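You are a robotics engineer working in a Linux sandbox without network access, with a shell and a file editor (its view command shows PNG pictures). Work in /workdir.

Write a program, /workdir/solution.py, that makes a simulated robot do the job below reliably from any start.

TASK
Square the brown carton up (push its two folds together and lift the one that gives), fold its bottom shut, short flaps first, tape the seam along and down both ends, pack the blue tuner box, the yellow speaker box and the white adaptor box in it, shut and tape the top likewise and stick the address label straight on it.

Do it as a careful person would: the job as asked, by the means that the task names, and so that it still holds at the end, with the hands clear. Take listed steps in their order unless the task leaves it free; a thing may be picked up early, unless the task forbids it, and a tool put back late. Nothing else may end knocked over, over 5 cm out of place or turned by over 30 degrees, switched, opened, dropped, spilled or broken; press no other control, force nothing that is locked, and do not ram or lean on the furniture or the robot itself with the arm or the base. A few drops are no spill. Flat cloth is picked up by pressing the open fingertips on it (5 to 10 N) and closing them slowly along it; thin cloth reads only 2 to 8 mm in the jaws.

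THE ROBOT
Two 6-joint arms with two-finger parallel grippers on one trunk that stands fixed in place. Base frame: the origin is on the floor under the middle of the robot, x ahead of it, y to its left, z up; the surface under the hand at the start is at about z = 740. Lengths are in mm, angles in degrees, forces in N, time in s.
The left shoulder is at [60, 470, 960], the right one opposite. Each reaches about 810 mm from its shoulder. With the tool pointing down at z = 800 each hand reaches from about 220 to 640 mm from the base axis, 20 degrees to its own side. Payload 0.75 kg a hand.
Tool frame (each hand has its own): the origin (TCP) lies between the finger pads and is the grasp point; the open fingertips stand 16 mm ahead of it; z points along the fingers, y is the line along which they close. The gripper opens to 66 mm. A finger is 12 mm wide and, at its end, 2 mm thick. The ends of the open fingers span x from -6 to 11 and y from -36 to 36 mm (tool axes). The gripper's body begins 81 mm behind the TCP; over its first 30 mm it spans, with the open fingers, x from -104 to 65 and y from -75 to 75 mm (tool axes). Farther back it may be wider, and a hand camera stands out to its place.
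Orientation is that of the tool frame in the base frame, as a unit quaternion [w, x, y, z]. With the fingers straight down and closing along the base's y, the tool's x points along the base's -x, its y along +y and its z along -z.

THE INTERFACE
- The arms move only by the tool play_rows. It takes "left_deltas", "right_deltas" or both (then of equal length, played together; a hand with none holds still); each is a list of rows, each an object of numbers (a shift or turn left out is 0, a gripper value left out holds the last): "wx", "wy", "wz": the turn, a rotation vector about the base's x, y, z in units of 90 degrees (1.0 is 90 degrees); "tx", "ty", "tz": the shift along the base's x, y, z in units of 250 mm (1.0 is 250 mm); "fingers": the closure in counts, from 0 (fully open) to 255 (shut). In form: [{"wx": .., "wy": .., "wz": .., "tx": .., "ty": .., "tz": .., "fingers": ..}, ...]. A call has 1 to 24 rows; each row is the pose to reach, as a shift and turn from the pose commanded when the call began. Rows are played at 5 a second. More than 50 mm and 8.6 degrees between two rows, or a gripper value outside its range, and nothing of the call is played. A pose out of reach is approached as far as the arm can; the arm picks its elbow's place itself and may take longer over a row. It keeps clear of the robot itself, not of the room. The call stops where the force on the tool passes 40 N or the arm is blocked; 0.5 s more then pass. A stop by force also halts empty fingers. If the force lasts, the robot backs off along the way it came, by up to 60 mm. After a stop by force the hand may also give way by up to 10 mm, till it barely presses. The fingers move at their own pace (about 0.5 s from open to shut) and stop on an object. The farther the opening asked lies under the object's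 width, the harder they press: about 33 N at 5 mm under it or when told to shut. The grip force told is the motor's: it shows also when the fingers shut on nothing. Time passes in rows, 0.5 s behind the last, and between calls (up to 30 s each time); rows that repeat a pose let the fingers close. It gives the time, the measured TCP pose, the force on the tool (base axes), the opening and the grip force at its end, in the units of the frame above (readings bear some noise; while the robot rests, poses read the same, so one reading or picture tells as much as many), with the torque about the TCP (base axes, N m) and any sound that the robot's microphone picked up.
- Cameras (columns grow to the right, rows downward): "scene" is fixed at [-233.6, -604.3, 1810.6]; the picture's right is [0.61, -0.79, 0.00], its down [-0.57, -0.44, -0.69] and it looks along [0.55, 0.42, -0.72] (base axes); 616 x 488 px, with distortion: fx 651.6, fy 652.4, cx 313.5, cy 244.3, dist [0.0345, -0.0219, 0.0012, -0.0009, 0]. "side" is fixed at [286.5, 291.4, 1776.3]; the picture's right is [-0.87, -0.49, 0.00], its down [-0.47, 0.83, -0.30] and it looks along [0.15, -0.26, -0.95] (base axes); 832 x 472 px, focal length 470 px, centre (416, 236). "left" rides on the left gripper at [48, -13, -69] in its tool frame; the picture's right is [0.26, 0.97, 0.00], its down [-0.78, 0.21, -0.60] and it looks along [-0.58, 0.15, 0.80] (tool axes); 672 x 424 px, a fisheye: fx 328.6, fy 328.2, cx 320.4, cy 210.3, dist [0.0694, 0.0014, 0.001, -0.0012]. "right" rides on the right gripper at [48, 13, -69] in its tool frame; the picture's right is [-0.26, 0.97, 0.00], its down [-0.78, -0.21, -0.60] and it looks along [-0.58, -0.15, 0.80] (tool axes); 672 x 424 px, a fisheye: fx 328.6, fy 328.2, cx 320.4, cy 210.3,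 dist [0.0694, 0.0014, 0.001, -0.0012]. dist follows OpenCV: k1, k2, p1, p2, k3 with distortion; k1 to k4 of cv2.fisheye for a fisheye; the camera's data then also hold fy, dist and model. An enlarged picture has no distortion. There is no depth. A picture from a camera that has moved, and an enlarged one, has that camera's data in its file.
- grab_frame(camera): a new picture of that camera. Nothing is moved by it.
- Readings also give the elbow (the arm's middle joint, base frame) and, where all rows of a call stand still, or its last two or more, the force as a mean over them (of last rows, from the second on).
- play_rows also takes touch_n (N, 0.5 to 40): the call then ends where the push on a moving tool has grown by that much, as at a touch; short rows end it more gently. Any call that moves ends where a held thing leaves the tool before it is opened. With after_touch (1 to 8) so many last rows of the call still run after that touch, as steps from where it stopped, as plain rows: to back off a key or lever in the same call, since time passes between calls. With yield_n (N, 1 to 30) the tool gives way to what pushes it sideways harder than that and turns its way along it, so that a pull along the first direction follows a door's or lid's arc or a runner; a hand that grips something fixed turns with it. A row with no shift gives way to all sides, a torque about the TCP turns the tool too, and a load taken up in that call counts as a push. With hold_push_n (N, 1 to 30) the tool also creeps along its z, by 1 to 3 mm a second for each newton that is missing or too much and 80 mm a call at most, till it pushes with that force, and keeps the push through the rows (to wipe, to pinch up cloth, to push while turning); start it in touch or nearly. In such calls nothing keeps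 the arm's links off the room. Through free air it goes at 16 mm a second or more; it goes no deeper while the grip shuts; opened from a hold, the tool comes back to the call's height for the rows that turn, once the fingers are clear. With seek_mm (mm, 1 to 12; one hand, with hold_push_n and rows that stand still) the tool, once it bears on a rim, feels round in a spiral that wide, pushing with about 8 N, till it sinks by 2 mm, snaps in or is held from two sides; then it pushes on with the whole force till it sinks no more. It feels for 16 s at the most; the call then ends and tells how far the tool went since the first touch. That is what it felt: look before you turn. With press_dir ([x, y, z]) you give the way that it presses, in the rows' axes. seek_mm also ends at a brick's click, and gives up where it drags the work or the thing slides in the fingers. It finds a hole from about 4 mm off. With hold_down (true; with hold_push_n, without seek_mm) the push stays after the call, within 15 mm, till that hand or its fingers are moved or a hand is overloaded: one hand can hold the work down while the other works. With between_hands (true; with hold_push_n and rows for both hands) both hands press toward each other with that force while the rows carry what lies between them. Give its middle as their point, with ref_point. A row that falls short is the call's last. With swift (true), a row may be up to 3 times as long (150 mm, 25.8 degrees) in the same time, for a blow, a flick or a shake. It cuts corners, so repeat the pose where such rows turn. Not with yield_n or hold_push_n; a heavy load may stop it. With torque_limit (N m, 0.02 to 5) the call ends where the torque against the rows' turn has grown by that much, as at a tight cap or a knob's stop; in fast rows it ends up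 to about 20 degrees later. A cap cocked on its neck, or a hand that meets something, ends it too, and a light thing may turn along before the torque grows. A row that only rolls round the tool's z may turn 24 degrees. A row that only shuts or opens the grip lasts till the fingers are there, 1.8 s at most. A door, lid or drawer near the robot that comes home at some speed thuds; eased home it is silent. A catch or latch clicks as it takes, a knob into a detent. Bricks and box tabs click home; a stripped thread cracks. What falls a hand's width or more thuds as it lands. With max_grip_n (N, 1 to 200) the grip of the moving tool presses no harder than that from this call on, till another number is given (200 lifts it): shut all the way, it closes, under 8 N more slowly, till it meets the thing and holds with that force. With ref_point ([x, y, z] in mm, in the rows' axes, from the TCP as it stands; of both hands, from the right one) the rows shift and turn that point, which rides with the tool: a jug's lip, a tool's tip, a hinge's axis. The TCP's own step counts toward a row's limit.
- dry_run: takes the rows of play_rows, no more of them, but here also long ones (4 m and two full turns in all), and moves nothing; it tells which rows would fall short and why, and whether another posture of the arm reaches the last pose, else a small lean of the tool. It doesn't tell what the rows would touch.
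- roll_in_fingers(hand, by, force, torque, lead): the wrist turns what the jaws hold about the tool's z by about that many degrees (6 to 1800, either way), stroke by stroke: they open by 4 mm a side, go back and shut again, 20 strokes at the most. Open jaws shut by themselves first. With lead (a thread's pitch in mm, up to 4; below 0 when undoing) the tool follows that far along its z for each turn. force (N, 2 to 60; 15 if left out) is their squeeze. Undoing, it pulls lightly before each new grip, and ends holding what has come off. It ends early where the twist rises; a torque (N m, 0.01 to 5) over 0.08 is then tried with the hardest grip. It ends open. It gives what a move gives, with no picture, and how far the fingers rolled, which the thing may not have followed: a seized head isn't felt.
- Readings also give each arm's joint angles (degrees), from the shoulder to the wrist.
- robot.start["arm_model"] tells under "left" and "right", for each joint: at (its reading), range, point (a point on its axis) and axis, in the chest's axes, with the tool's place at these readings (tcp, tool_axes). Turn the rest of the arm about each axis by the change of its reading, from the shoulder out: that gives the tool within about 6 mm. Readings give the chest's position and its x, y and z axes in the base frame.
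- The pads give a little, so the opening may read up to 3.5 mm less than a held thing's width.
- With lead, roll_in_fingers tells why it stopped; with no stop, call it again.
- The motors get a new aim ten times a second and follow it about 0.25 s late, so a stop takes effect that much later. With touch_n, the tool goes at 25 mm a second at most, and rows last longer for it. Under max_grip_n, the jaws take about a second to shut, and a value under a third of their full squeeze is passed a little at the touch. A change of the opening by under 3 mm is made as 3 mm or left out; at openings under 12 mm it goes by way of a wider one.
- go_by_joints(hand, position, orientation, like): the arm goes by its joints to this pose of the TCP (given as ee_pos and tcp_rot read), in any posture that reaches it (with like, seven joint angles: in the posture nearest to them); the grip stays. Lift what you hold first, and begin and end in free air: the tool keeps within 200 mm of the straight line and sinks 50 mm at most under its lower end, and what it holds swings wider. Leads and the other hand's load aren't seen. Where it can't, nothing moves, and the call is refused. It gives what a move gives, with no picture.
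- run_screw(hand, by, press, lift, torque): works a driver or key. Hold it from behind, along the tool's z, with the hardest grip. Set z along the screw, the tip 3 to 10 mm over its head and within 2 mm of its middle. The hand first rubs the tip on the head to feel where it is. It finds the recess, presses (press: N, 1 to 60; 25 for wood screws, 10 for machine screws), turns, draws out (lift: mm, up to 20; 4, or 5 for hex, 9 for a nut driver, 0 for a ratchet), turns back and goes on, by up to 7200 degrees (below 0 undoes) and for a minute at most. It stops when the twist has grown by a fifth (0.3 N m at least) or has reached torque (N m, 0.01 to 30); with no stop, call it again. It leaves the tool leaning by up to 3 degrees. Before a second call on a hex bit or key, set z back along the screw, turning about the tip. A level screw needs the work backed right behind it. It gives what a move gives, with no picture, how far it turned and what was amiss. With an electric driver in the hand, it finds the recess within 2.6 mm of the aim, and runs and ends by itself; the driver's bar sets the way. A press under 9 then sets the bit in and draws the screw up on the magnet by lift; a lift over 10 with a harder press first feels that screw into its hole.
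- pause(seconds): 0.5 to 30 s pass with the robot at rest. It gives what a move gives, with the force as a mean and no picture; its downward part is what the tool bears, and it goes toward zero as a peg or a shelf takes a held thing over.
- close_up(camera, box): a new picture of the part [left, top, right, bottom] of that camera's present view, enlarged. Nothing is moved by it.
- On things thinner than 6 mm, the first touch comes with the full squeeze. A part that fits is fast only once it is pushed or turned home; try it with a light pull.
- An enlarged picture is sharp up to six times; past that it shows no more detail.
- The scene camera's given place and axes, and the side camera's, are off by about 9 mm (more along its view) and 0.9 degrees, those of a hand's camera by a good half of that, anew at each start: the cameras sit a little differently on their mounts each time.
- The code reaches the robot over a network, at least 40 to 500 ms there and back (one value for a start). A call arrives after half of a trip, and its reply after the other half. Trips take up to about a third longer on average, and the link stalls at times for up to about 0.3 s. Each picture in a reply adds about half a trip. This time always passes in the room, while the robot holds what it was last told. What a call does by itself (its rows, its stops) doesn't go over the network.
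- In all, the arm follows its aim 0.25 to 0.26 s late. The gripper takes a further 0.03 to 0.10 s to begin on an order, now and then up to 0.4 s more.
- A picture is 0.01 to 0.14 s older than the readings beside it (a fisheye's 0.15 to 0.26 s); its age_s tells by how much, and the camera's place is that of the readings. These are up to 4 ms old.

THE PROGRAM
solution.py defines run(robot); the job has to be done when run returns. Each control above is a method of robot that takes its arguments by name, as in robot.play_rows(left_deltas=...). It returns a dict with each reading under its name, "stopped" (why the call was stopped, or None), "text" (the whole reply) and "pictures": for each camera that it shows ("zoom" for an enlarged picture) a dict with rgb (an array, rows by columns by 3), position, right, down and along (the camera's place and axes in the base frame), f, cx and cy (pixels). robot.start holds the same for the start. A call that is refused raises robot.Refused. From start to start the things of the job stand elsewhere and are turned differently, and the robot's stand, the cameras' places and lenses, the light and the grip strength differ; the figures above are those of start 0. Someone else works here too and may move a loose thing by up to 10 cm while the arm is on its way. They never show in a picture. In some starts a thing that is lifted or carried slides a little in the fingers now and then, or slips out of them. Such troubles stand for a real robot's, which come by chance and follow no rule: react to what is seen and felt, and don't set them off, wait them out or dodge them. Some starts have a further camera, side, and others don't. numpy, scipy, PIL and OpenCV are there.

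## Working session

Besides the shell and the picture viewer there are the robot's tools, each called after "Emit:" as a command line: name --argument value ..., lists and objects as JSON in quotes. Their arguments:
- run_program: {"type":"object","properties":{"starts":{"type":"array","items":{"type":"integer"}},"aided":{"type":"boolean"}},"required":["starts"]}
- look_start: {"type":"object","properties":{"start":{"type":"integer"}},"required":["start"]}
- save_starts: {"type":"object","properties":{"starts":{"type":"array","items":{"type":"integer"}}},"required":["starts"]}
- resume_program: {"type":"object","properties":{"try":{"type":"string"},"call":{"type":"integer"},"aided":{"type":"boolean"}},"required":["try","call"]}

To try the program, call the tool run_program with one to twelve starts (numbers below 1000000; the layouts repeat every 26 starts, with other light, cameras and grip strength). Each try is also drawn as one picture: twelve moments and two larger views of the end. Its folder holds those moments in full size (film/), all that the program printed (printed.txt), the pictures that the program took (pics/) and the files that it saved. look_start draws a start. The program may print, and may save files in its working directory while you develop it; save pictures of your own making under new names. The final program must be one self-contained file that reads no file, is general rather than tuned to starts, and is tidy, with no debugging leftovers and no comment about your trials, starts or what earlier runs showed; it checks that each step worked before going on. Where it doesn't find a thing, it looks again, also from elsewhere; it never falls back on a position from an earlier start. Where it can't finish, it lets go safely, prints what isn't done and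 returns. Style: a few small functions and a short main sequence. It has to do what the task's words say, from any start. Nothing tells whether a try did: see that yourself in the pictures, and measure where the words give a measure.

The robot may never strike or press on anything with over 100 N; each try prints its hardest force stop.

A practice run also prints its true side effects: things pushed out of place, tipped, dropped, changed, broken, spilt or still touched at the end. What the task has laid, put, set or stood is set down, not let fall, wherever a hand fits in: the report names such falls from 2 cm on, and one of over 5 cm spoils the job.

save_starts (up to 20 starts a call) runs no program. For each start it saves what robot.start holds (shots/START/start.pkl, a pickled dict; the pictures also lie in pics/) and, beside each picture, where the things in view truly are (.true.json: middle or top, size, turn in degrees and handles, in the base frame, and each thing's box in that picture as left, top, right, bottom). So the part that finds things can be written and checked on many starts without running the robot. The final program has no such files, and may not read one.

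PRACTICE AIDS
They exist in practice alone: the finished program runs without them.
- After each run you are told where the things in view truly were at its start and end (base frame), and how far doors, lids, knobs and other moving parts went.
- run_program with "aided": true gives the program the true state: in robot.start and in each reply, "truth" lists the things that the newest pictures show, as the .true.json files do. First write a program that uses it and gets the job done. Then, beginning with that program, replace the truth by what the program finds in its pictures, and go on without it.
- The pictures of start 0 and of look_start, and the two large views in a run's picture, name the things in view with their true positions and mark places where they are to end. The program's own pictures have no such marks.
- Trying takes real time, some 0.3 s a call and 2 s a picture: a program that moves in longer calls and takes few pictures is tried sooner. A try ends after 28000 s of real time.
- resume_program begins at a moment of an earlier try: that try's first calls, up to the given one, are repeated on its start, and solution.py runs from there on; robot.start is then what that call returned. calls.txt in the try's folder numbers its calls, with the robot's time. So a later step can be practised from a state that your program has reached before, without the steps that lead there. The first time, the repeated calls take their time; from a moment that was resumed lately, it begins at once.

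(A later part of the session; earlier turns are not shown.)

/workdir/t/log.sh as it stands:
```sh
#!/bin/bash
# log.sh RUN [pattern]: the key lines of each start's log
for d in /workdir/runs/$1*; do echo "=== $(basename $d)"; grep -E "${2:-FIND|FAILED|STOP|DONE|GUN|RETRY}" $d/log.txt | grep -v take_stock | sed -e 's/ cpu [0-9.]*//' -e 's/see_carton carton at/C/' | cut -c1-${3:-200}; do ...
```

Emit:
run_program --starts '[7,0,10,18]' --aided true

```text
start 7: the program ran to its end; ended at 273 s after 105 calls; force stops 0; side effects: none; picture: runs/061_start7/film.png
truly, at the start (base frame, mm): brown carton middle [391.0, 70.0, 742.0], turned -90.0 degrees; blue tuner box middle [547.0, 318.0, 768.0], turned -86.0 degrees; brown carton inside top [346.0, 70.0, 829.0], turned -90.0 degrees; yellow speaker box middle [452.0, 317.0, 766.0], turned -89.0 degrees; white adaptor box middle [352.0, 316.0, 772.0], turned -92.0 degrees; address label middle [513.0, -354.0, 823.0], turned -95.0 degrees; brown carton back wall middle [391.0, -100.0, 752.0], turned to 178.0 degrees (shut 90.0, open 0.0); brown carton back bottom flap middle [298.0, -100.0, 752.0], turned to 0.1 degrees (shut 90.0, open 0.0); brown carton right wall middle [392.0, -135.0, 745.0], turned to 2.0 degrees (shut 90.0, open 0.0); brown carton right bottom flap middle [302.0, -136.0, 745.0], turned to -0.1 degrees (shut 90.0, open 0.0); brown carton back top flap middle [485.0, -99.0, 752.0], turned to 0.1 degrees (shut 90.0, open 0.0); order board middle [442.0, 317.0, 744.0], turned -89.0 degrees; brown carton right top flap middle [482.0, -135.0, 745.0], turned to -0.1 degrees (shut 90.0, open 0.0); brown carton front bottom flap middle [297.0, 69.0, 742.0], turned to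 -0.0 degrees (shut 90.0, open 0.0); brown carton left wall middle [390.0, 105.0, 749.0], turned to 2.0 degrees (shut 90.0, open 0.0); brown carton left bottom flap middle [300.0, 105.0, 749.0], turned to 0.1 degrees (shut 90.0, open 0.0)
truly, at the end (base frame, mm): brown carton middle [321.0, -1.0, 876.0], turned -89.0 degrees; blue tuner box middle [547.0, 318.0, 768.0], turned -86.0 degrees; brown carton inside top [408.0, 0.0, 921.0], turned -89.0 degrees; yellow speaker box middle [452.0, 317.0, 766.0], turned -89.0 degrees; white adaptor box middle [352.0, 316.0, 772.0], turned -92.0 degrees; address label middle [513.0, -354.0, 823.0], turned -95.0 degrees; brown carton right bottom flap middle [409.0, -131.0, 966.0], turned to 0.0 degrees (shut 90.0, open 0.0); brown carton left bottom flap middle [406.0, 113.0, 966.0], turned to 0.1 degrees (shut 90.0, open 0.0); brown carton front bottom flap middle [321.0, -1.0, 970.0], turned to -0.2 degrees (shut 90.0, open 0.0); brown carton back bottom flap middle [494.0, -17.0, 970.0], turned to -0.3 degrees (shut 90.0, open 0.0); brown carton right wall middle [409.0, -131.0, 876.0], turned to 83.9 degrees (shut 90.0, open 0.0); brown carton left wall middle [407.0, 113.0, 876.0], turned to 83.9 degrees (shut 90.0, open 0.0); brown carton back wall middle [494.0, -17.0, 876.0], turned to 96.1 degrees (shut 90.0, open 0.0); brown carton right top flap middle [409.0, -131.0, 787.0], turned to 0.3 degrees (shut 90.0, open 0.0); brown carton left top flap middle [407.0, 114.0, 787.0], turned to -1.2 degrees (shut 90.0, open 0.0); brown carton front top flap middle [322.0, -1.0, 783.0], turned to 1.0 degrees (shut 90.0, open 0.0)
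truly, parts that move: brown carton back wall turns from 90 (shut) to 0 (open) degrees: 178 at the start, 45 to 178 on the way, 96.1 at the end; brown carton back bottom flap turns from 90 (shut) to 0 (open) degrees: 0.1 at the start, -10.1 to 1.3 on the way, -0.3 at the end; brown carton right wall turns from 90 (shut) to 0 (open) degrees: 2 at the start, 2 to 135 on the way, 83.9 at the end; brown carton right bottom flap turns from 90 (shut) to 0 (open) degrees: -0.1 at the start, -0.1 to -0 on the way, 0 at the end; brown carton back top flap turns from 90 (shut) to 0 (open) degrees: 0.1 at the start, -0.7 to 2.6 on the way, 1.5 at the end; brown carton right top flap turns from 90 (shut) to 0 (open) degrees: -0.1 at the start, -0.1 to 1 on the way, 0.3 at the end; brown carton front bottom flap turns from 90 (shut) to 0 (open) degrees: -0 at the start, -0.2 to 0.5 on the way, -0.2 at the end; brown carton left wall turns from 90 (shut) to 0 (open) degrees: 2 at the start, 2 to 135 on the way, 83.9 at the end
failed in square Trouble('the carton is not square')

start 0: the program ran to its end; ended at 579 s after 243 calls; force stops 0; side effects: none; picture: runs/061_start0/film.png
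truly, at the start (base frame, mm): brown carton middle [432.0, -24.0, 742.0], turned -88.0 degrees; blue tuner box middle [438.0, 407.0, 768.0], turned 5.0 degrees; brown carton inside top [387.0, -26.0, 829.0], turned -88.0 degrees; yellow speaker box middle [440.0, 312.0, 766.0], turned 1.0 degrees; white adaptor box middle [442.0, 212.0, 772.0], turned -2.0 degrees; address label middle [522.0, -402.0, 823.0], turned -89.0 degrees; order board middle [440.0, 302.0, 744.0], turned 1.0 degrees; brown carton front bottom flap middle [338.0, -27.0, 742.0], turned to -0.0 degrees (shut 90.0, open 0.0); brown carton back bottom flap middle [343.0, -197.0, 752.0], turned to 0.1 degrees (shut 90.0, open 0.0); brown carton left bottom flap middle [341.0, 8.0, 749.0], turned to 0.1 degrees (shut 90.0, open 0.0); brown carton back wall middle [437.0, -194.0, 752.0], turned to 178.0 degrees (shut 90.0, open 0.0); brown carton left wall middle [431.0, 11.0, 749.0], turned to 2.0 degrees (shut 90.0, open 0.0); brown carton right bottom flap middle [348.0, -232.0, 745.0], turned to -0.1 degrees (shut 90.0, open 0.0); brown carton right wall middle [438.0, -230.0, 745.0], turned to 2.0 degrees (shut 90.0, open 0.0); brown carton left top flap middle [521.0, 14.0, 749.0], turned to 0.1 degrees (shut 90.0, open 0.0); brown carton front top flap middle [526.0, -21.0, 742.0], turned to -0.0 degrees (shut 90.0, open 0.0)
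truly, at the end (base frame, mm): brown carton middle [409.0, -101.0, 876.0], turned -78.0 degrees; blue tuner box middle [438.0, 407.0, 768.0], turned 5.0 degrees; brown carton inside top [494.0, -83.0, 921.0], turned -78.0 degrees; yellow speaker box middle [440.0, 312.0, 766.0], turned 1.0 degrees; white adaptor box middle [442.0, 212.0, 772.0], turned -2.0 degrees; address label middle [522.0, -402.0, 823.0], turned -89.0 degrees; brown carton left bottom flap middle [477.0, -10.0, 920.0], turned to 94.7 degrees (shut 90.0, open 0.0); brown carton front bottom flap middle [452.0, -92.0, 927.0], turned to 90.3 degrees (shut 90.0, open 0.0); brown carton right bottom flap middle [513.0, -163.0, 919.0], turned to 95.1 degrees (shut 90.0, open 0.0); brown carton left wall middle [469.0, 33.0, 876.0], turned to 87.7 degrees (shut 90.0, open 0.0); brown carton right wall middle [521.0, -205.0, 876.0], turned to 87.7 degrees (shut 90.0, open 0.0); brown carton back bottom flap middle [538.0, -80.0, 927.0], turned to 90.4 degrees (shut 90.0, open 0.0)
truly, parts that move: brown carton front bottom flap turns from 90 (shut) to 0 (open) degrees: -0 at the start, -2.7 to 90.4 on the way, 90.3 at the end; brown carton back bottom flap turns from 90 (shut) to 0 (open) degrees: 0.1 at the start, -9.9 to 90.4 on the way, 90.4 at the end; brown carton left bottom flap turns from 90 (shut) to 0 (open) degrees: 0.1 at the start, -2.4 to 165.3 on the way, 94.7 at the end; brown carton back wall turns from 90 (shut) to 0 (open) degrees: 178 at the start, 45 to 178 on the way, 92.3 at the end; brown carton left wall turns from 90 (shut) to 0 (open) degrees: 2 at the start, 2 to 135 on the way, 87.7 at the end; brown carton right bottom flap turns from 90 (shut) to 0 (open) degrees: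 -0.1 at the start, -0.1 to 165.8 on the way, 95.1 at the end; brown carton right wall turns from 90 (shut) to 0 (open) degrees: 2 at the start, 2 to 135 on the way, 87.7 at the end; brown carton left top flap turns from 90 (shut) to 0 (open) degrees: 0.1 at the start, -1.2 to 1.5 on the way, 1.3 at the end

start 10: the program ran to its end; ended at 620 s after 243 calls; force stops 0; side effects: none; picture: runs/061_start10/film.png
truly, at the start (base frame, mm): brown carton middle [480.0, 158.0, 743.0], turned -90.0 degrees; blue tuner box middle [576.0, 454.0, 768.0], turned -94.0 degrees; brown carton inside top [436.0, 159.0, 829.0], turned -90.0 degrees; yellow speaker box middle [482.0, 466.0, 766.0], turned -97.0 degrees; white adaptor box middle [383.0, 479.0, 772.0], turned -100.0 degrees; address label middle [538.0, -205.0, 823.0], turned -96.0 degrees; brown carton back bottom flap middle [386.0, -12.0, 753.0], turned to 0.0 degrees (shut 90.0, open 0.0); brown carton back wall middle [480.0, -12.0, 753.0], turned to 178.0 degrees (shut 90.0, open 0.0); brown carton front bottom flap middle [386.0, 158.0, 743.0], turned to -0.0 degrees (shut 90.0, open 0.0); brown carton left bottom flap middle [390.0, 193.0, 749.0], turned to 0.1 degrees (shut 90.0, open 0.0); brown carton back top flap middle [574.0, -12.0, 753.0], turned to 0.0 degrees (shut 90.0, open 0.0); brown carton left wall middle [480.0, 193.0, 749.0], turned to 2.0 degrees (shut 90.0, open 0.0); label feeder middle [564.0, -208.0, 785.0], turned -96.0 degrees; packing board middle [463.0, -252.0, 744.0], turned -96.0 degrees; brown carton front top flap middle [574.0, 158.0, 742.0], turned to 0.0 degrees (shut 90.0, open 0.0); order board middle [472.0, 467.0, 744.0], turned -97.0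 degrees
truly, at the end (base frame, mm): brown carton middle [231.0, 62.0, 876.0], turned -72.0 degrees; blue tuner box middle [576.0, 454.0, 768.0], turned -94.0 degrees; brown carton inside top [314.0, 88.0, 921.0], turned -72.0 degrees; yellow speaker box middle [482.0, 466.0, 766.0], turned -97.0 degrees; white adaptor box middle [383.0, 479.0, 772.0], turned -100.0 degrees; address label middle [538.0, -205.0, 823.0], turned -96.0 degrees; brown carton right bottom flap middle [340.0, 10.0, 916.0], turned to 99.8 degrees (shut 90.0, open 0.0); brown carton front bottom flap middle [273.0, 75.0, 927.0], turned to 90.4 degrees (shut 90.0, open 0.0); brown carton left bottom flap middle [290.0, 160.0, 918.0], turned to 96.7 degrees (shut 90.0, open 0.0); brown carton back bottom flap middle [358.0, 95.0, 927.0], turned to 90.5 degrees (shut 90.0, open 0.0); brown carton right wall middle [352.0, -31.0, 876.0], turned to 87.8 degrees (shut 90.0, open 0.0); brown carton left wall middle [279.0, 201.0, 876.0], turned to 87.8 degrees (shut 90.0, open 0.0); brown carton back wall middle [399.0, 108.0, 876.0], turned to 92.2 degrees (shut 90.0, open 0.0); brown carton right top flap middle [351.0, -30.0, 787.0], turned to 1.3 degrees (shut 90.0, open 0.0); brown carton left top flap middle [278.0, 202.0, 787.0], turned to -0.9 degrees (shut 90.0, open 0.0); brown carton front top flap middle [231.0, 62.0, 783.0], turned to -0.2 degrees (shut 90.0, open 0.0)
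truly, parts that move: brown carton back bottom flap turns from 90 (shut) to 0 (open) degrees: 0 at the start, -9 to 90.5 on the way, 90.5 at the end; brown carton back wall turns from 90 (shut) to 0 (open) degrees: 178 at the start, 45 to 178 on the way, 92.2 at the end; brown carton front bottom flap turns from 90 (shut) to 0 (open) degrees: -0 at the start, -2.6 to 90.4 on the way, 90.4 at the end; brown carton left bottom flap turns from 90 (shut) to 0 (open) degrees: 0.1 at the start, 0.1 to 167.7 on the way, 96.7 at the end; brown carton back top flap turns from 90 (shut) to 0 (open) degrees: 0 at the start, -0.7 to 1.3 on the way, 1.2 at the end; brown carton left wall turns from 90 (shut) to 0 (open) degrees: 2 at the start, 2 to 135 on the way, 87.8 at the end; brown carton front top flap turns from 90 (shut) to 0 (open) degrees: 0 at the start, -0.4 to 1.9 on the way, -0.2 at the end; brown carton right bottom flap turns from 90 (shut) to 0 (open) degrees: 0.2 at the start, 0.2 to 169.9 on the way, 99.8 at the end

start 18: the program ran to its end; ended at 541 s after 241 calls; force stops 0; side effects: none; picture: runs/061_start18/film.png
truly, at the start (base frame, mm): brown carton middle [428.0, 117.0, 747.0], turned -66.0 degrees; blue tuner box middle [550.0, 379.0, 768.0], turned -92.0 degrees; brown carton inside top [387.0, 98.0, 833.0], turned -66.0 degrees; yellow speaker box middle [456.0, 389.0, 766.0], turned -96.0 degrees; white adaptor box middle [356.0, 399.0, 772.0], turned -99.0 degrees; address label middle [516.0, -260.0, 823.0], turned -93.0 degrees; brown carton back bottom flap middle [410.0, -77.0, 755.0], turned to -0.8 degrees (shut 90.0, open 0.0); brown carton front bottom flap middle [342.0, 79.0, 746.0], turned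 to 0.0 degrees (shut 90.0, open 0.0); brown carton left bottom flap middle [332.0, 113.0, 753.0], turned to 0.0 degrees (shut 90.0, open 0.0); brown carton back wall middle [496.0, -39.0, 755.0], turned to 178.0 degrees (shut 90.0, open 0.0); brown carton left wall middle [414.0, 149.0, 754.0], turned to 2.0 degrees (shut 90.0, open 0.0); order board middle [446.0, 390.0, 744.0], turned -96.0 degrees; brown carton left top flap middle [496.0, 185.0, 755.0], turned to -0.3 degrees (shut 90.0, open 0.0); brown carton front top flap middle [514.0, 154.0, 748.0], turned to 0.7 degrees (shut 90.0, open 0.0); brown carton back top flap middle [582.0, -1.0, 755.0], turned to 0.0 degrees (shut 90.0, open 0.0); label feeder middle [542.0, -261.0, 785.0], turned -93.0 degrees
truly, at the end (base frame, mm): brown carton middle [242.0, 4.0, 876.0], turned -74.0 degrees; blue tuner box middle [550.0, 379.0, 768.0], turned -92.0 degrees; brown carton inside top [326.0, 27.0, 921.0], turned -74.0 degrees; yellow speaker box middle [456.0, 389.0, 766.0], turned -96.0 degrees; white adaptor box middle [356.0, 399.0, 772.0], turned -99.0 degrees; address label middle [516.0, -260.0, 823.0], turned -93.0 degrees; brown carton right bottom flap middle [350.0, -51.0, 921.0], turned to 92.5 degrees (shut 90.0, open 0.0); brown carton left bottom flap middle [304.0, 99.0, 921.0], turned to 92.8 degrees (shut 90.0, open 0.0); brown carton front bottom flap middle [284.0, 15.0, 927.0], turned to 90.3 degrees (shut 90.0, open 0.0); brown carton back bottom flap middle [370.0, 33.0, 927.0], turned to 90.3 degrees (shut 90.0, open 0.0); brown carton right wall middle [360.0, -93.0, 876.0], turned to 87.7 degrees (shut 90.0, open 0.0); brown carton left wall middle [294.0, 141.0, 876.0], turned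 to 87.7 degrees (shut 90.0, open 0.0); brown carton back wall middle [411.0, 44.0, 876.0], turned to 92.3 degrees (shut 90.0, open 0.0); brown carton right top flap middle [359.0, -93.0, 787.0], turned to 1.0 degrees (shut 90.0, open 0.0); brown carton left top flap middle [294.0, 142.0, 787.0], turned to -1.2 degrees (shut 90.0, open 0.0); brown carton front top flap middle [243.0, 4.0, 783.0], turned to 0.3 degrees (shut 90.0, open 0.0)
truly, parts that move: brown carton back bottom flap turns from 90 (shut) to 0 (open) degrees: -0.8 at the start, -10.4 to 90.3 on the way, 90.3 at the end; brown carton front bottom flap turns from 90 (shut) to 0 (open) degrees: 0 at the start, -2.4 to 90.3 on the way, 90.3 at the end; brown carton left bottom flap turns from 90 (shut) to 0 (open) degrees: 0 at the start, -0.1 to 165.5 on the way, 92.8 at the end; brown carton back wall turns from 90 (shut) to 0 (open) degrees: 178 at the start, 45.1 to 178 on the way, 92.3 at the end; brown carton left wall turns from 90 (shut) to 0 (open) degrees: 2 at the start, 2 to 134.9 on the way, 87.7 at the end; brown carton left top flap turns from 90 (shut) to 0 (open) degrees: -0.3 at the start, -5.1 to -0.3 on the way, -1.2 at the end; brown carton front top flap turns from 90 (shut) to 0 (open) degrees: 0.7 at the start, -0.2 to 5.6 on the way, 0.3 at the end; brown carton back top flap turns from 90 (shut) to 0 (open) degrees: 0 at the start, -1.3 to 1.7 on the way, 0.9 at the end
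```

```bash
cd /workdir && t/log.sh 061 "FIND|FAILED|STOP|DONE|GUN|RETRY|rip|snap" 215
```

```text
=== 061_start0
FIND #31 drag_flat/C [482 -101 747] yaw 0.9 moved [4 -1 0][0 0 1] [2 0 0 0 0 0] found 0.92 | true-est [0 1 0] rot [-0.  -0.   0.3] res 0 wall [2] b:0 0 0 -0 t:- 0 - -
FIND #51 pop/C [486 -102 775] yaw 0.8 moved [4 -1 2][0 0 0] [22 0 0 0 0 0] found 0.96 | true-est [0 1 0] rot [0.1 0.  0.3] res 1 wall [22] b:0 0 0 0 t:- 0 0 -
  #59 t136 stand_up/grip r tip[379 -110 810] e[1 0 2][0 0 0] gap3.1 q[63 32 128 -134 51 85]  
  #63 t149 stand_up/grip r tip[454 -101 991] e[3 -1 4][0 -1 0] gap40.5 q[36 26 66 18 74 -56]  
FIND #68 stand_up/C [401 -108 877] yaw 0.6 moved [-4 -8 0][0 0 1] [32 -2 2 3 -1 0] found 0.85 | true-est [-2 1 -1] rot [0.  0.  0.3] res 1 wall [32] b:0 0 1 0 t:1 -1 - 1
  #74 t173 shear/grip l tip[353 -15 993] e[0 -1 0][0 0 0] gap2.3 q[51 22 77 25 55 132]  
  #74 t173 shear/grip r tip[449 -203 992] e[0 -2 0][0 0 0] gap2.3 q[20 13 91 36 68 98]  
  #79 t186 shear/grip l tip[330 40 990] e[1 0 -2][0 0 0] gap40.3 q[48 11 93 29 52 125]  
  #79 t186 shear/grip r tip[482 -90 994] e[2 -1 1][0 0 0] gap40.3 q[31 28 67 32 68 114]  
FIND #86 shear/C [407 -22 877] yaw -0.4 moved [2 3 0][0 0 0] [60 -4 2 0 -2 0] found 0.82 | true-est [-1 -1 1] rot [ 0.9 -0.5  0.8] res 1 wall [61] b:-0 0 0 0 t:0 1 - 1
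  #92 t220 shear/grip l tip[483 -19 994] e[1 1 2][0 0 0] gap2.5 q[38 39 56 44 59 113]  
  #92 t220 shear/grip r tip[331 -22 993] e[0 1 1][0 0 0] gap2.3 q[50 14 89 27 52 128]  
  #96 t233 shear/grip l tip[492 44 991] e[0 -1 -1][0 0 0] gap40.3 q[31 32 68 48 61 104]  
  #96 t233 shear/grip r tip[317 -45 993] e[-1 0 0][0 0 0] gap40.3 q[49 9 96 29 51 126]  
FIND #103 shear/C [404 -3 877] yaw 0.2 moved [-1 -3 0][0 0 0] [91 -2 -2 1 -1 0] found 0.80 | true-est [-1 1 -1] rot [ 0.  -0.   0.2] res 1 wall [90] b:-0 -1 0 0 t:- 2 - 1
FIND #115 fold_bottom_short_flaps/C [404 -2 877] yaw 0.3 moved [0 0 0][0 0 0] [90 -2 69 2 72 0] found 0.82 | true-est [-2 0 -1] rot [ 0.  -0.   0.2] res 1 wall [90] b:-0 58 0 58 t:- 2 - 1
  #120 t288 crease/grip l tip[407 114 897] e[-2 -5 3][-1 0 -1] gap27.4 q[50 25 84 -10 62 53]  
  #120 t288 crease/grip r tip[409 -119 897] e[-2 5 4][1 0 0] gap27.4 q[49 24 85 -10 62 52]  
  #121 t290 crease/grip l tip[409 118 896] e[0 -2 2][0 -1 0] gap10.3 q[49 25 85 -10 62 54]  STOP stopped in row 3 (right hand): the held thing left the tool; the commanded pose is now the measured one
  #121 t290 crease/grip r tip[411 -121 897] e[-1 3 3][1 0 0] gap10.1 q[49 24 85 -10 62 53]  STOP stopped in row 3 (right hand): the held thing left the tool; the commanded pose is now the measured one
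  #122 t291 crease/grip l tip[410 118 897] e[0 0 1][0 0 0] gap10.3 q[49 25 85 -11 63 54]  
  #122 t291 crease/grip r tip[411 -122 898] e[0 0 1][0 0 0] gap10.1 q[49 24 85 -10 62 53]  
  #123 t293 crease/grip l tip[410 117 899] e[1 -1 3][0 0 0] gap65.9 q[49 25 84 -10 63 54]  
  #123 t293 crease/grip r tip[411 -121 899] e[1 1 2][0 0 0] gap66.1 q[49 24 85 -10 62 52]  
FIND #128 fold_bottom_short_flaps/C [404 -1 877] yaw -0.0 moved [0 1 0][0 0 0] [88 -1 96 1 97 0] found 0.81 | true-est [-1 0 -1] rot [ 0.  -0.   0.5] res 0 wall [88] b:-0 95 0 95 t:- 1 - 1
  #134 t315 carry/grip r tip[314 0 988] e[-3 1 1][0 0 0] gap2.3 q[56 20 77 16 63 141]  
  #137 t323 carry/grip r tip[353 -104 988] e[0 -1 1][0 0 0] gap46.3 q[41 26 67 24 94 74]  
FIND #142 carry/C [402 -33 877] yaw 56.8 moved [2 -3 0][0 0 0] [88 1 96 0 97 0] found 0.83 | true-est [0 1 -1] rot [0.  0.  0.5] res 1 wall [88] b:0 95 0 95 t:0 1 - -
FIND #156 fold_bottom_long_flaps/C [403 -32 877] yaw 55.0 moved [1 0 0][0 0 -2] [88 46 95 45 95 0] found 0.73 | true-est [0 0 -1] rot [-0.   0.   0.5] res 1 wall [88] b:46 95 46 95 t:2 1 - -
FIND #163 tape/take_gun tape gun at [445 -531 777] yaw 2.6 moved [-2 3 0][0 0 -2] [] found 0.50 0.50 0.50 | 
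  #168 t396 take_gun/grip r tip[396 -550 756] e[0 0 0][0 0 0] gap22.0 q[-13 22 122 0 36 164]  
GUN #180 tape/take_gun tcp in gun [-47.5 -15.7  -2.7] droop 8.4 twist 0.4 roller [184.6  37.6  24.6] (est [189.  35.  -4.])
GUN #183 tape/tape_first_end tcp in gun [-46.2 -15.3  -1.6] droop 8.4 twist -0.2 roller [183.6  36.2  25.6] (est [184.6  37.6  24.6])
  #185 t436 tape_first_end/roll r tip[568 -126 1072] e[1 -1 0][0 0 0] gap22.0 q[23 18 97 -68 -35 65] P[-3 2 0] rip 
  #187 t440 tape_first_end/roll r tip[566 -124 1117] e[0 0 5][0 -1 0] gap26.6 q[23 16 92 -79 -36 94] P[-5 3 2] rip,rip 
  #188 t442 tape_first_end/roll r tip[557 -118 1128] e[-5 3 14][3 1 0] gap21.8 q[25 13 93 -76 -32 76] P[-1 1 2] rip 
  #191 t447 tape_first_end/roll r tip[519 -92 1133] e[-2 1 4][1 0 0] gap21.8 q[31 9 98 -73 -25 69] P[-2 1 -9] rip 
  #192 t450 tape_top/roll r tip[449 -44 1132] e[-3 0 4][1 0 0] gap21.8 q[43 4 104 -50 -16 49] P[-2 1 -9] rip,rip 
  #196 t462 tape_top/roll r tip[337 35 1135] e[-2 0 4][1 0 0] gap21.8 q[65 4 104 49 -14 -50] P[-2 1 -9] rip,rip,rip 
  #200 t475 tape_last_end/roll r tip[218 124 1047] e[14 -5 -1][-1 0 -1] gap21.8 q[89 24 95 66 -49 -122] P[5 -3 0] snap 
  #201 t478 tape_last_end/roll r tip[262 93 1092] e[13 -5 14][-2 -5 -1] gap21.8 q[82 15 100 63 -39 -103] P[5 -3 0] rip 
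  #202 t480 tape_last_end/roll r tip[232 109 1084] e[1 -2 17][-1 -5 0] gap24.1 q[86 17 99 64 -40 -97] rip 
  #203 t481 tape_last_end/roll r tip[209 126 1081] e[2 -1 16][-1 -4 0] gap24.1 q[89 20 95 68 -43 -101] rip 
  #207 t493 tape/lay_gun r tip[208 126 1257] e[1 1 0][0 1 1] gap22.0 q[88 18 82 48 -50 -89] snap 
GUN #216 tape/lay_gun tcp in gun [-59.3 -17.   -5.8] droop 37.4 twist 0.2 roller [161.   35.7 115.8] (est [183.6  36.2  25.6])
  #222 t530 lay_gun/grip r tip[397 -549 760] e[1 1 4][0 0 0] gap51.7 q[-13 22 122 0 36 164]  
FIND #228 tape/C [404 -30 877] yaw 55.2 moved [1 2 0][0 0 0] [88 87 88 90 88 0] found 0.79 | true-est [0 0 -1] rot [-0.   0.1  0.4] res 1 wall [88] b:90 95 90 95 t:0 1 - -
FIND #241 turn_back/C [495 -88 877] yaw 11.8 moved [85 2 0][0 0 12] [87 87 88 92 88 0] found 0.32 0.89 | true-est [0 1 -1] rot [ 0.  -0.1  0.5] res 1 wall [88] b:90 95 90 95 t:- - - -
DONE t 579
=== 061_start10
FIND #32 drag_flat/C [479 115 747] yaw -6.8 moved [1 -2 0][0 0 0] [2 0 0 0 0 0] found 0.90 | true-est [2 0 0] rot [-0.  -0.  -0.1] res 1 wall [2] b:0 0 -1 1 t:- 0 0 -
FIND #50 pop/C [486 111 775] yaw -8.5 moved [7 -3 2][0 0 -2] [22 0 0 -1 0 0] found 0.95 | true-est [2 0 0] rot [-0.2 -0.  -0.1] res 1 wall [22] b:0 0 -1 1 t:- 0 0 0
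  #58 t146 stand_up/grip l tip[378 120 808] e[0 -1 -1][1 0 0] gap3.2 q[62 31 130 -135 50 82]  
  #62 t158 stand_up/grip l tip[453 117 988] e[1 0 1][0 0 0] gap40.5 q[37 27 63 12 80 -54]  
FIND #67 stand_up/C [407 114 877] yaw 0.5 moved [2 -3 0][0 0 1] [34 -1 2 4 0 0] found 0.91 | true-est [0 1 -1] rot [ 0.  -0.1 -0.6] res 1 wall [34] b:0 0 0 1 t:1 -1 - 1
  #73 t184 shear/grip l tip[356 205 990] e[0 -1 -2][0 0 0] gap2.4 q[26 -3 112 36 60 101]  
  #73 t184 shear/grip r tip[457 21 993] e[0 -1 1][0 0 0] gap2.4 q[41 37 55 35 63 121]  
  #78 t200 shear/grip l tip[331 100 992] e[2 0 -1][0 0 0] gap40.5 q[42 4 103 32 53 117]  
  #78 t200 shear/grip r tip[480 -28 995] e[-1 1 3][0 0 0] gap40.5 q[35 33 61 38 64 115]  
FIND #85 shear/C [401 40 877] yaw -0.8 moved [-4 4 0][0 0 -1] [60 -2 -2 -1 1 0] found 0.82 | true-est [3 1 1] rot [-1.   0.6 -0.1] res 1 wall [61] b:0 0 1 1 t:-0 -1 - 1
  #91 t235 shear/grip l tip[476 42 996] e[-1 1 4][0 0 0] gap2.7 q[36 33 57 30 70 120]  
  #91 t235 shear/grip r tip[325 39 993] e[0 0 1][0 0 0] gap2.4 q[56 22 76 23 54 137]  
  #96 t250 shear/grip l tip[492 43 992] e[-1 -2 0][0 0 0] gap40.5 q[35 36 53 30 71 120]  
  #96 t250 shear/grip r tip[319 -44 998] e[1 1 6][1 0 0] gap40.5 q[49 9 95 29 51 125]  
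FIND #103 shear/C [402 0 877] yaw 0.1 moved [-3 0 0][0 0 0] [88 -2 -1 -2 1 0] found 0.77 | true-est [3 -1 3] rot [-0.9  1.5  0.1] res 1 wall [89] b:-2 0 1 1 t:1 -1 - 2
FIND #115 fold_bottom_short_flaps/C [401 3 877] yaw -0.5 moved [-1 3 0][0 0 -1] [88 -2 66 1 60 0] found 0.69 0.69 0.69 | true-est [0 1 3] rot [-2.1  0.1 -0.1] res 1 wall [88] b:-1 59 1 79 t:2 -1 - 2
  #120 t310 crease/grip l tip[407 119 896] e[-1 -6 2][-1 0 0] gap27.0 q[49 24 86 -10 62 53]  
  #120 t310 crease/grip r tip[403 -114 896] e[-3 5 2][1 0 0] gap27.5 q[50 25 85 -10 63 54]  
  #121 t313 crease/grip l tip[407 120 894] e[-2 -5 0][-1 0 0] gap13.2 q[49 24 86 -10 62 52]  STOP stopped in row 4 (left hand): the held thing left the tool; the commanded pose is now the measured one
  #121 t313 crease/grip r tip[405 -116 895] e[-2 3 1][1 0 0] gap11.6 q[50 25 85 -10 62 55]  STOP stopped in row 4 (left hand): the held thing left the tool; the commanded pose is now the measured one
  #122 t315 crease/grip l tip[408 120 898] e[1 0 3][0 0 0] gap8.9 q[49 24 86 -10 62 52]  
  #122 t315 crease/grip r tip[406 -116 895] e[1 0 1][0 0 0] gap11.1 q[50 25 85 -10 62 55]  
  #123 t317 crease/grip l tip[408 119 898] e[1 -1 4][0 0 0] gap65.9 q[49 24 86 -10 62 52]  
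  #123 t317 crease/grip r tip[405 -115 898] e[1 1 3][0 0 0] gap65.9 q[50 25 85 -10 62 55]  
FIND #128 fold_bottom_short_flaps/C [402 -2 877] yaw 0.0 moved [0 -5 0][0 0 0] [88 -2 96 0 108 0] found 0.80 | true-est [1 1 3] rot [-2.   0.2 -0.3] res 1 wall [88] b:-1 111 1 112 t:0 -1 - 1
  #134 t340 carry/grip r tip[313 -2 987] e[-2 0 0][0 0 0] gap2.4 q[56 20 78 15 62 141]  
  #137 t348 carry/grip r tip[352 -43 989] e[0 -2 2][0 0 0] gap46.2 q[45 37 49 25 98 81]  
FIND #142 carry/C [397 30 877] yaw 56.8 moved [-3 -2 0][0 0 0] [88 -1 96 1 108 0] found 0.91 | true-est [3 0 -1] rot [-0.   0.1  0.3] res 1 wall [88] b:-1 104 1 104 t:1 -1 - -
FIND #156 fold_bottom_long_flaps/C [399 30 877] yaw 54.9 moved [2 0 0][0 0 -2] [88 45 95 47 95 0] found 0.75 | true-est [3 0 -1] rot [0.  0.  0.2] res 1 wall [88] b:46 97 46 100 t:2 -1 - -
FIND #163 tape/take_gun tape gun at [450 -321 777] yaw -3.8 moved [2 4 0][0 0 0] [] found 0.56 0.56 0.55 | true-est [-7 -1 0] yaw -2.2 tilt 0
  #168 t425 take_gun/grip r tip[399 -335 755] e[-1 -1 -1][0 0 -1] gap21.9 q[22 25 117 0 38 -154]  
GUN #180 tape/take_gun tcp in gun [-44.9 -16.9  -4.7] droop 1.5 twist 0.3 roller [183.8  36.1   0.1] (est [189.  35.  -4.])
GUN #183 tape/tape_first_end tcp in gun [-49.  -18.   -6.8] droop -0.6 twist 0.1 roller [187.8  34.4  -8.8] (est [183.8  36.1   0.1])
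  #186 t469 tape_first_end/roll r tip[563 -54 1077] e[-1 3 0][-1 -1 0] gap25.1 q[32 25 92 -42 -35 54] P[-5 3 0] rip 
  #187 t471 tape_first_end/roll r tip[562 -53 1117] e[-2 4 -1][-1 -1 0] gap27.0 q[32 22 89 -50 -30 68] P[-5 3 2] rip 
  #190 t478 tape_first_end/roll r tip[531 -32 1140] e[-3 3 6][1 1 0] gap21.6 q[37 18 90 -46 -26 44] P[-2 1 -3] rip 
  #191 t480 tape_first_end/roll r tip[515 -23 1141] e[-3 1 6][1 0 0] gap21.6 q[39 17 92 -41 -26 39] P[-2 1 -9] rip 
  #192 t482 tape_top/roll r tip[444 27 1139] e[-5 2 5][1 0 0] gap21.6 q[51 14 96 -13 -21 13] P[-2 1 -9] rip,rip 
  #197 t498 tape_top/roll r tip[328 111 1125] e[-7 7 -11][0 3 1] gap21.9 q[70 17 93 37 -24 -36] P[-2 1 -9] rip,rip,rip 
  #201 t512 tape_last_end/roll r tip[199 202 1047] e[1 2 -1][1 3 0] gap27.0 q[88 35 79 58 -39 -117] P[5 -3 0] rip,rip 
  #202 t515 tape_last_end/roll r tip[251 168 1080] e[7 -1 1][-1 -1 -1] gap27.3 q[82 27 86 52 -35 -91] P[5 -3 0] snap 
GUN #217 tape/lay_gun tcp in gun [-71.2 -17.  -14.2] droop 52.8 twist -0.2 roller [138.4  34.6 158.9] (est [187.8  34.4  -8.8])
  #223 t570 lay_gun/grip r tip[402 -335 759] e[3 0 3][0 -1 0] gap51.6 q[21 24 117 0 38 -155]  
FIND #228 tape/C [400 33 877] yaw 55.6 moved [1 3 0][0 0 1] [88 88 88 89 88 0] found 0.85 | true-est [3 0 -1] rot [ 0.   0.1 -0.1] res 1 wall [88] b:90 97 90 100 t:-0 -1 - -
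FIND #241 turn_back/C [312 85 877] yaw 18.1 moved [-98 -21 0][0 0 18] [87 86 88 90 88 0] found 0.11 0.86 | true-est [4 0 -1] rot [-0.   0.  -0.5] res 1 wall [88] b:90 97 90 100 t:-0 -1 - 1
DONE t 620
=== 061_start18
FIND #32 drag_flat/C [486 41 747] yaw -1.1 moved [8 -5 0][0 0 4] [2 0 0 0 0 0] found 0.93 | true-est [-3 1 0] rot [-0.  -0.  -0.1] res 0 wall [2] b:0 -0 -1 1 t:- -1 -1 -
FIND #50 pop/C [488 37 773] yaw -2.3 moved [3 -3 0][0 0 -1] [20 0 0 0 0 0] found 0.92 | true-est [-3 2 0] rot [-0.   0.   0.2] res 1 wall [20] b:0 -0 -1 1 t:- -1 -1 0
  #58 t134 stand_up/grip l tip[381 34 803] e[2 -1 0][0 -1 0] gap3.3 q[67 39 113 -125 46 75]  
  #62 t144 stand_up/grip l tip[451 47 987] e[2 1 1][0 0 0] gap40.5 q[41 35 52 17 79 -50]  
FIND #67 stand_up/C [407 42 877] yaw 0.7 moved [2 -4 0][0 0 1] [33 -1 1 5 1 0] found 0.74 | true-est [-7 6 -1] rot [ 0.  -0.  -0.5] res 1 wall [32] b:0 -0 0 1 t:1 -1 - 1
  #75 t169 shear/grip l tip[360 138 990] e[2 2 -2][0 0 1] gap2.4 q[35 3 104 34 55 111]  
  #75 t169 shear/grip r tip[456 -50 991] e[0 0 -2][0 0 0] gap2.4 q[37 28 67 31 66 118]  
  #79 t180 shear/grip l tip[331 66 992] e[1 1 0][0 0 0] gap40.2 q[46 8 97 30 52 122]  
  #79 t180 shear/grip r tip[481 -65 991] e[0 -1 -2][0 0 0] gap40.5 q[34 31 62 31 68 117]  
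FIND #86 shear/C [404 9 877] yaw -0.3 moved [-1 9 0][0 0 0] [59 -2 4 2 0 0] found 0.77 | true-est [-3 -2 -1] rot [-0.   0.1  0.8] res 1 wall [60] b:-1 -0 1 1 t:1 -1 - 1
  #92 t211 shear/grip l tip[480 10 995] e[1 0 2][0 0 0] gap2.4 q[39 40 47 28 72 125]  
  #92 t211 shear/grip r tip[327 8 992] e[-1 -1 -1][0 0 0] gap2.4 q[53 18 84 26 52 132]  
  #96 t221 shear/grip l tip[492 44 991] e[0 -1 -2][0 0 0] gap40.5 q[35 37 53 30 71 120]  
  #96 t221 shear/grip r tip[318 -43 990] e[0 2 -2][0 0 0] gap40.2 q[49 9 96 29 50 125]  
FIND #103 shear/C [406 2 877] yaw -0.2 moved [1 2 0][0 0 0] [87 -3 3 2 -2 0] found 0.82 | true-est [-3 -2 -1] rot [ 0.  -0.   0.7] res 0 wall [88] b:-0 -0 0 1 t:- -1 - 1
FIND #115 fold_bottom_short_flaps/C [407 6 877] yaw -1.0 moved [1 3 0][0 0 -1] [88 -3 67 1 65 0] found 0.75 | true-est [-4 -1 -1] rot [ 0.  -0.   0.5] res 0 wall [88] b:-2 57 -1 58 t:- -1 - 1
  #120 t272 crease/grip l tip[412 121 896] e[-3 -7 2][-1 0 0] gap27.6 q[48 25 85 -9 62 51]  
  #120 t272 crease/grip r tip[408 -109 896] e[-3 7 2][1 0 0] gap27.6 q[50 26 83 -10 63 55]  
  #121 t274 crease/grip l tip[413 122 895] e[-3 -6 1][-1 0 0] gap10.8 q[48 25 85 -10 62 51]  
  #121 t274 crease/grip r tip[408 -111 894] e[-3 5 0][1 0 0] gap11.1 q[50 26 83 -10 63 55]  
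  #122 t276 crease/grip l tip[414 124 894] e[-2 -4 0][0 0 0] gap66.0 q[48 25 85 -10 62 51]  
  #122 t276 crease/grip r tip[410 -114 893] e[-1 3 -1][0 0 0] gap66.0 q[50 26 83 -10 63 55]  
FIND #127 fold_bottom_short_flaps/C [403 7 877] yaw -1.3 moved [-4 1 0][0 0 0] [89 -2 101 0 102 0] found 0.74 | true-est [-3 0 -1] rot [0.  0.  0.3] res 1 wall [88] b:-2 102 -1 102 t:- -1 - 1
  #133 t296 carry/grip r tip[316 8 987] e[1 0 -1][0 0 0] gap2.4 q[57 21 75 15 62 143]  
  #136 t303 carry/grip r tip[354 -104 986] e[1 -1 -1][0 0 0] gap45.9 q[41 27 67 24 94 74]  
FIND #141 carry/C [401 -29 877] yaw 57.0 moved [1 1 0][0 0 0] [88 -1 101 1 102 0] found 0.93 | true-est [-3 -2 -1] rot [-0.   0.1  0.6] res 1 wall [88] b:0 99 -1 99 t:1 -1 - -
FIND #155 fold_bottom_long_flaps/C [405 -26 877] yaw 55.7 moved [4 4 0][0 0 -1] [88 43 95 47 95 0] found 0.66 0.66 0.66 | true-est [-3 -2 -1] rot [-0.   0.   0.3] res 0 wall [88] b:45 93 45 93 t:2 -1 - -
FIND #162 tape/take_gun tape gun at [437 -379 777] yaw -3.7 moved [2 3 0][0 0 1] [] found 0.61 0.54 0.54 | 
  #167 t372 take_gun/grip r tip[385 -393 755] e[-1 0 -1][0 0 0] gap21.9 q[13 21 124 0 35 -163]  
GUN #179 tape/take_gun tcp in gun [-50.8 -19.4  -4.9] droop -8.7 twist 0.2 roller [186.7  33.3 -33.7] (est [189.  35.  -4.])
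GUN #182 tape/tape_first_end tcp in gun [-49.4 -17.2  -6.6] droop -7.8 twist -0.3 roller [185.9  33.9 -32.2] (est [186.7  33.3 -33.7])
  #184 t409 tape_first_end/roll r tip[573 -112 1079] e[0 -1 0][0 0 0] gap21.6 q[25 24 99 -40 -49 40] P[-3 2 0] rip 
  #185 t410 tape_first_end/roll r tip[573 -111 1080] e[0 1 0][-1 -2 0] gap24.6 q[26 23 99 -38 -47 49] P[-5 3 0] rip 
  #186 t412 tape_first_end/roll r tip[573 -112 1123] e[0 0 3][0 -1 0] gap26.1 q[26 19 96 -41 -42 60] P[-5 3 2] rip,rip 
  #190 t420 tape_first_end/roll r tip[522 -77 1140] e[-3 2 3][1 0 1] gap21.6 q[32 14 101 -38 -41 36] P[-2 1 -9] rip 
  #191 t422 tape_top/roll r tip[451 -30 1140] e[-5 1 3][0 0 1] gap21.6 q[44 10 107 -21 -37 19] P[-2 1 -9] rip,rip 
  #195 t434 tape_top/roll r tip[336 50 1136] e[-5 4 -3][1 2 1] gap21.6 q[65 10 108 14 -36 -14] P[-2 1 -9] rip,rip,rip 
  #198 t445 tape_last_end/roll r tip[201 143 1079] e[0 0 -1][0 2 0] gap24.9 q[84 21 99 36 -39 -91] P[5 -3 0] rip 
  #199 t447 tape_last_end/roll r tip[201 145 1051] e[1 2 1][1 3 0] gap25.5 q[84 24 100 32 -42 -92] P[5 -3 0] rip 
  #200 t450 tape_last_end/roll r tip[252 109 1091] e[5 -1 9][0 -1 0] gap25.5 q[77 18 105 25 -42 -66] P[5 -3 0] snap,rip,snap 
GUN #215 tape/lay_gun tcp in gun [-65.  -18.7  -7.4] droop 29.1 twist -0.4 roller [182.1  32.1  92.7] (est [185.9  33.9 -32.2])
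  #221 t498 lay_gun/grip r tip[386 -392 760] e[0 1 4][0 0 0] gap51.6 q[14 20 124 0 35 -163]  
FIND #226 tape/C [414 -32 877] yaw 57.2 moved [8 -6 0][0 0 1] [88 88 88 89 88 0] found 0.90 | true-est [-3 0 -1] rot [-0.   0.   0.7] res 0 wall [88] b:90 93 90 93 t:0 -1 - -
FIND #239 turn_back/C [329 25 877] yaw 15.0 moved [-81 -11 0][0 0 15] [88 89 88 88 88 0] found 0.11 0.88 | true-est [-2 -1 -1] rot [0.  0.  0.5] res 1 wall [88] b:90 93 90 92 t:0 -1 - 1
DONE t 541
=== 061_start7
FIND #31 drag_flat/C [481 -36 747] yaw -3.5 moved [3 1 0][0 0 -1] [2 0 0 0 0 0] found 0.98 | true-est [3 4 0] rot [-0.  -0.   0.7] res 0 wall [2] b:0 0 0 -0 t:- - 0 -0
FIND #51 pop/C [486 -39 773] yaw -3.9 moved [5 -2 0][0 0 0] [20 0 0 0 0 0] found 0.96 | true-est [3 4 0] rot [0.  0.1 0.7] res 1 wall [20] b:0 0 0 -0 t:- - 0 0
  #59 t152 stand_up/grip r tip[377 -37 805] e[1 1 0][0 0 0] gap3.4 q[67 38 116 -131 48 83]  
  #63 t164 stand_up/grip r tip[452 -37 988] e[2 0 1][0 0 0] gap40.6 q[40 32 60 24 69 -55]  
FIND #68 stand_up/C [402 -42 877] yaw -0.1 moved [-3 -5 0][0 0 0] [30 -1 4 4 -1 0] found 0.87 | true-est [1 3 -1] rot [0.  0.1 0.6] res 1 wall [29] b:0 0 1 0 t:1 -1 - 1
  #76 t194 shear/grip l tip[360 54 991] e[1 1 -1][0 0 0] gap2.3 q[44 13 90 30 54 122]  
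  #76 t194 shear/grip r tip[447 -139 991] e[0 -1 -2][0 0 0] gap2.5 q[28 17 85 34 64 107]  
  #80 t206 shear/grip l tip[330 65 991] e[0 1 -1][0 0 0] gap40.4 q[46 8 98 30 52 122]  
  #80 t206 shear/grip r tip[481 -64 992] e[1 0 0][0 0 0] gap40.6 q[34 31 61 31 69 117]  
FIND #87 shear/C [405 1 877] yaw -0.4 moved [0 1 0][0 0 0] [59 -3 2 0 0 0] found 0.81 | true-est [4 1 -1] rot [-0.   0.1  1. ] res 1 wall [60] b:-0 0 -0 0 t:1 -1 - 0
  #93 t242 shear/grip l tip[480 3 992] e[0 1 0][0 0 0] gap2.5 q[37 38 54 36 65 118]  
  #93 t242 shear/grip r tip[329 1 994] e[-1 0 1][0 0 0] gap2.3 q[52 17 84 27 53 131]  
  #97 t255 shear/grip l tip[492 44 994] e[0 -1 2][0 0 0] gap40.6 q[33 34 61 39 65 113]  
  #97 t255 shear/grip r tip[318 -44 992] e[0 1 0][0 0 0] gap40.4 q[49 9 96 29 51 126]  
FIND #104 shear/C [405 -11 877] yaw -0.0 moved [0 -11 0][0 0 0] [84 -4 2 1 -1 0] found 0.76 | true-est [2 2 -1] rot [-0.   0.   0.6] res 0 wall [84] b:-0 0 -0 0 t:1 -1 - 0
FAILED 3 square Trouble('the carton is not square') <lambda>:1638/square:1049/check:22
```

```bash
cd /workdir && cat dev/mont.py | head -40; ls runs/061_start0 | head -60; ls runs/061_start0/pics | wc -l
```

```text
#!/usr/bin/env python3
"""mont.py RUN pattern... [-c cols] [-s scale] -> /tmp/m.png"""
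import sys, glob, os
from PIL import Image, ImageDraw
a=sys.argv[1:]; cols=3; sc=1.0; out='/tmp/m.png'
if '-c' in a: i=a.index('-c'); cols=int(a[i+1]); del a[i:i+2]
if '-s' in a: i=a.index('-s'); sc=float(a[i+1]); del a[i:i+2]
if '-o' in a: i=a.index('-o'); out=a[i+1]; del a[i:i+2]
run=a[0]
if run=='last': d=sorted(glob.glob('/workdir/runs/*'),key=lambda p:(int(os.path.basename(p).split('_')[0]),os.path.getmtime(p)))[-1]
else: d=sorted(glob.glob(f'/workdir/runs/{run}*'))[-1]
fs=[]
for p in a[1:]:
    fs+=sorted(f for f in (glob.glob(f'{d}/pics/{p}*') or glob.glob(f'{d}/{p}*')) if f.endswith(('.png','.jpg')) and (not os.path.basename(f).startswith('000') or p.startswith('000')))
ims=[Image.open(f).convert('RGB') for f in fs]
ims=[i.resize((int(i.size[0]*sc),int(i.size[1]*sc)),Image.LANCZOS) for i in ims]
W=max(i.size[0] for i in ims);H=max(i.size[1] for i in ims); cols=min(cols,len(ims))
o=Image.new('RGB',(W*cols,H*((len(ims)+cols-1)//cols)))
for k,(i,f) in enumerate(zip(ims,fs)):
    ImageDraw.Draw(i).text((3,3),os.path.basename(f)[:-4],fill=(0,255,0)); o.paste(i,((k%cols)*W,(k//cols)*H))
o.save(out); print(d,len(fs),o.size)
calls.txt
film
film.png
find_031.pkl
find_051.pkl
find_068.pkl
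find_086.pkl
find_103.pkl
find_115.pkl
find_128.pkl
find_142.pkl
find_156.pkl
find_163.pkl
find_228.pkl
find_241.pkl
gun_180.pkl
gun_183.pkl
gun_216.pkl
log.txt
peek_021.jpg
peek_052.jpg
peek_069.jpg
peek_104.jpg
peek_129.jpg
peek_157.jpg
peek_229.jpg
peek_242.jpg
pics
printed.txt
solution.py
step_1.pkl
step_2.pkl
step_3.pkl
step_4.pkl
step_5.pkl
step_6.pkl
step_7.pkl
step_8.pkl
steps.txt
106
```

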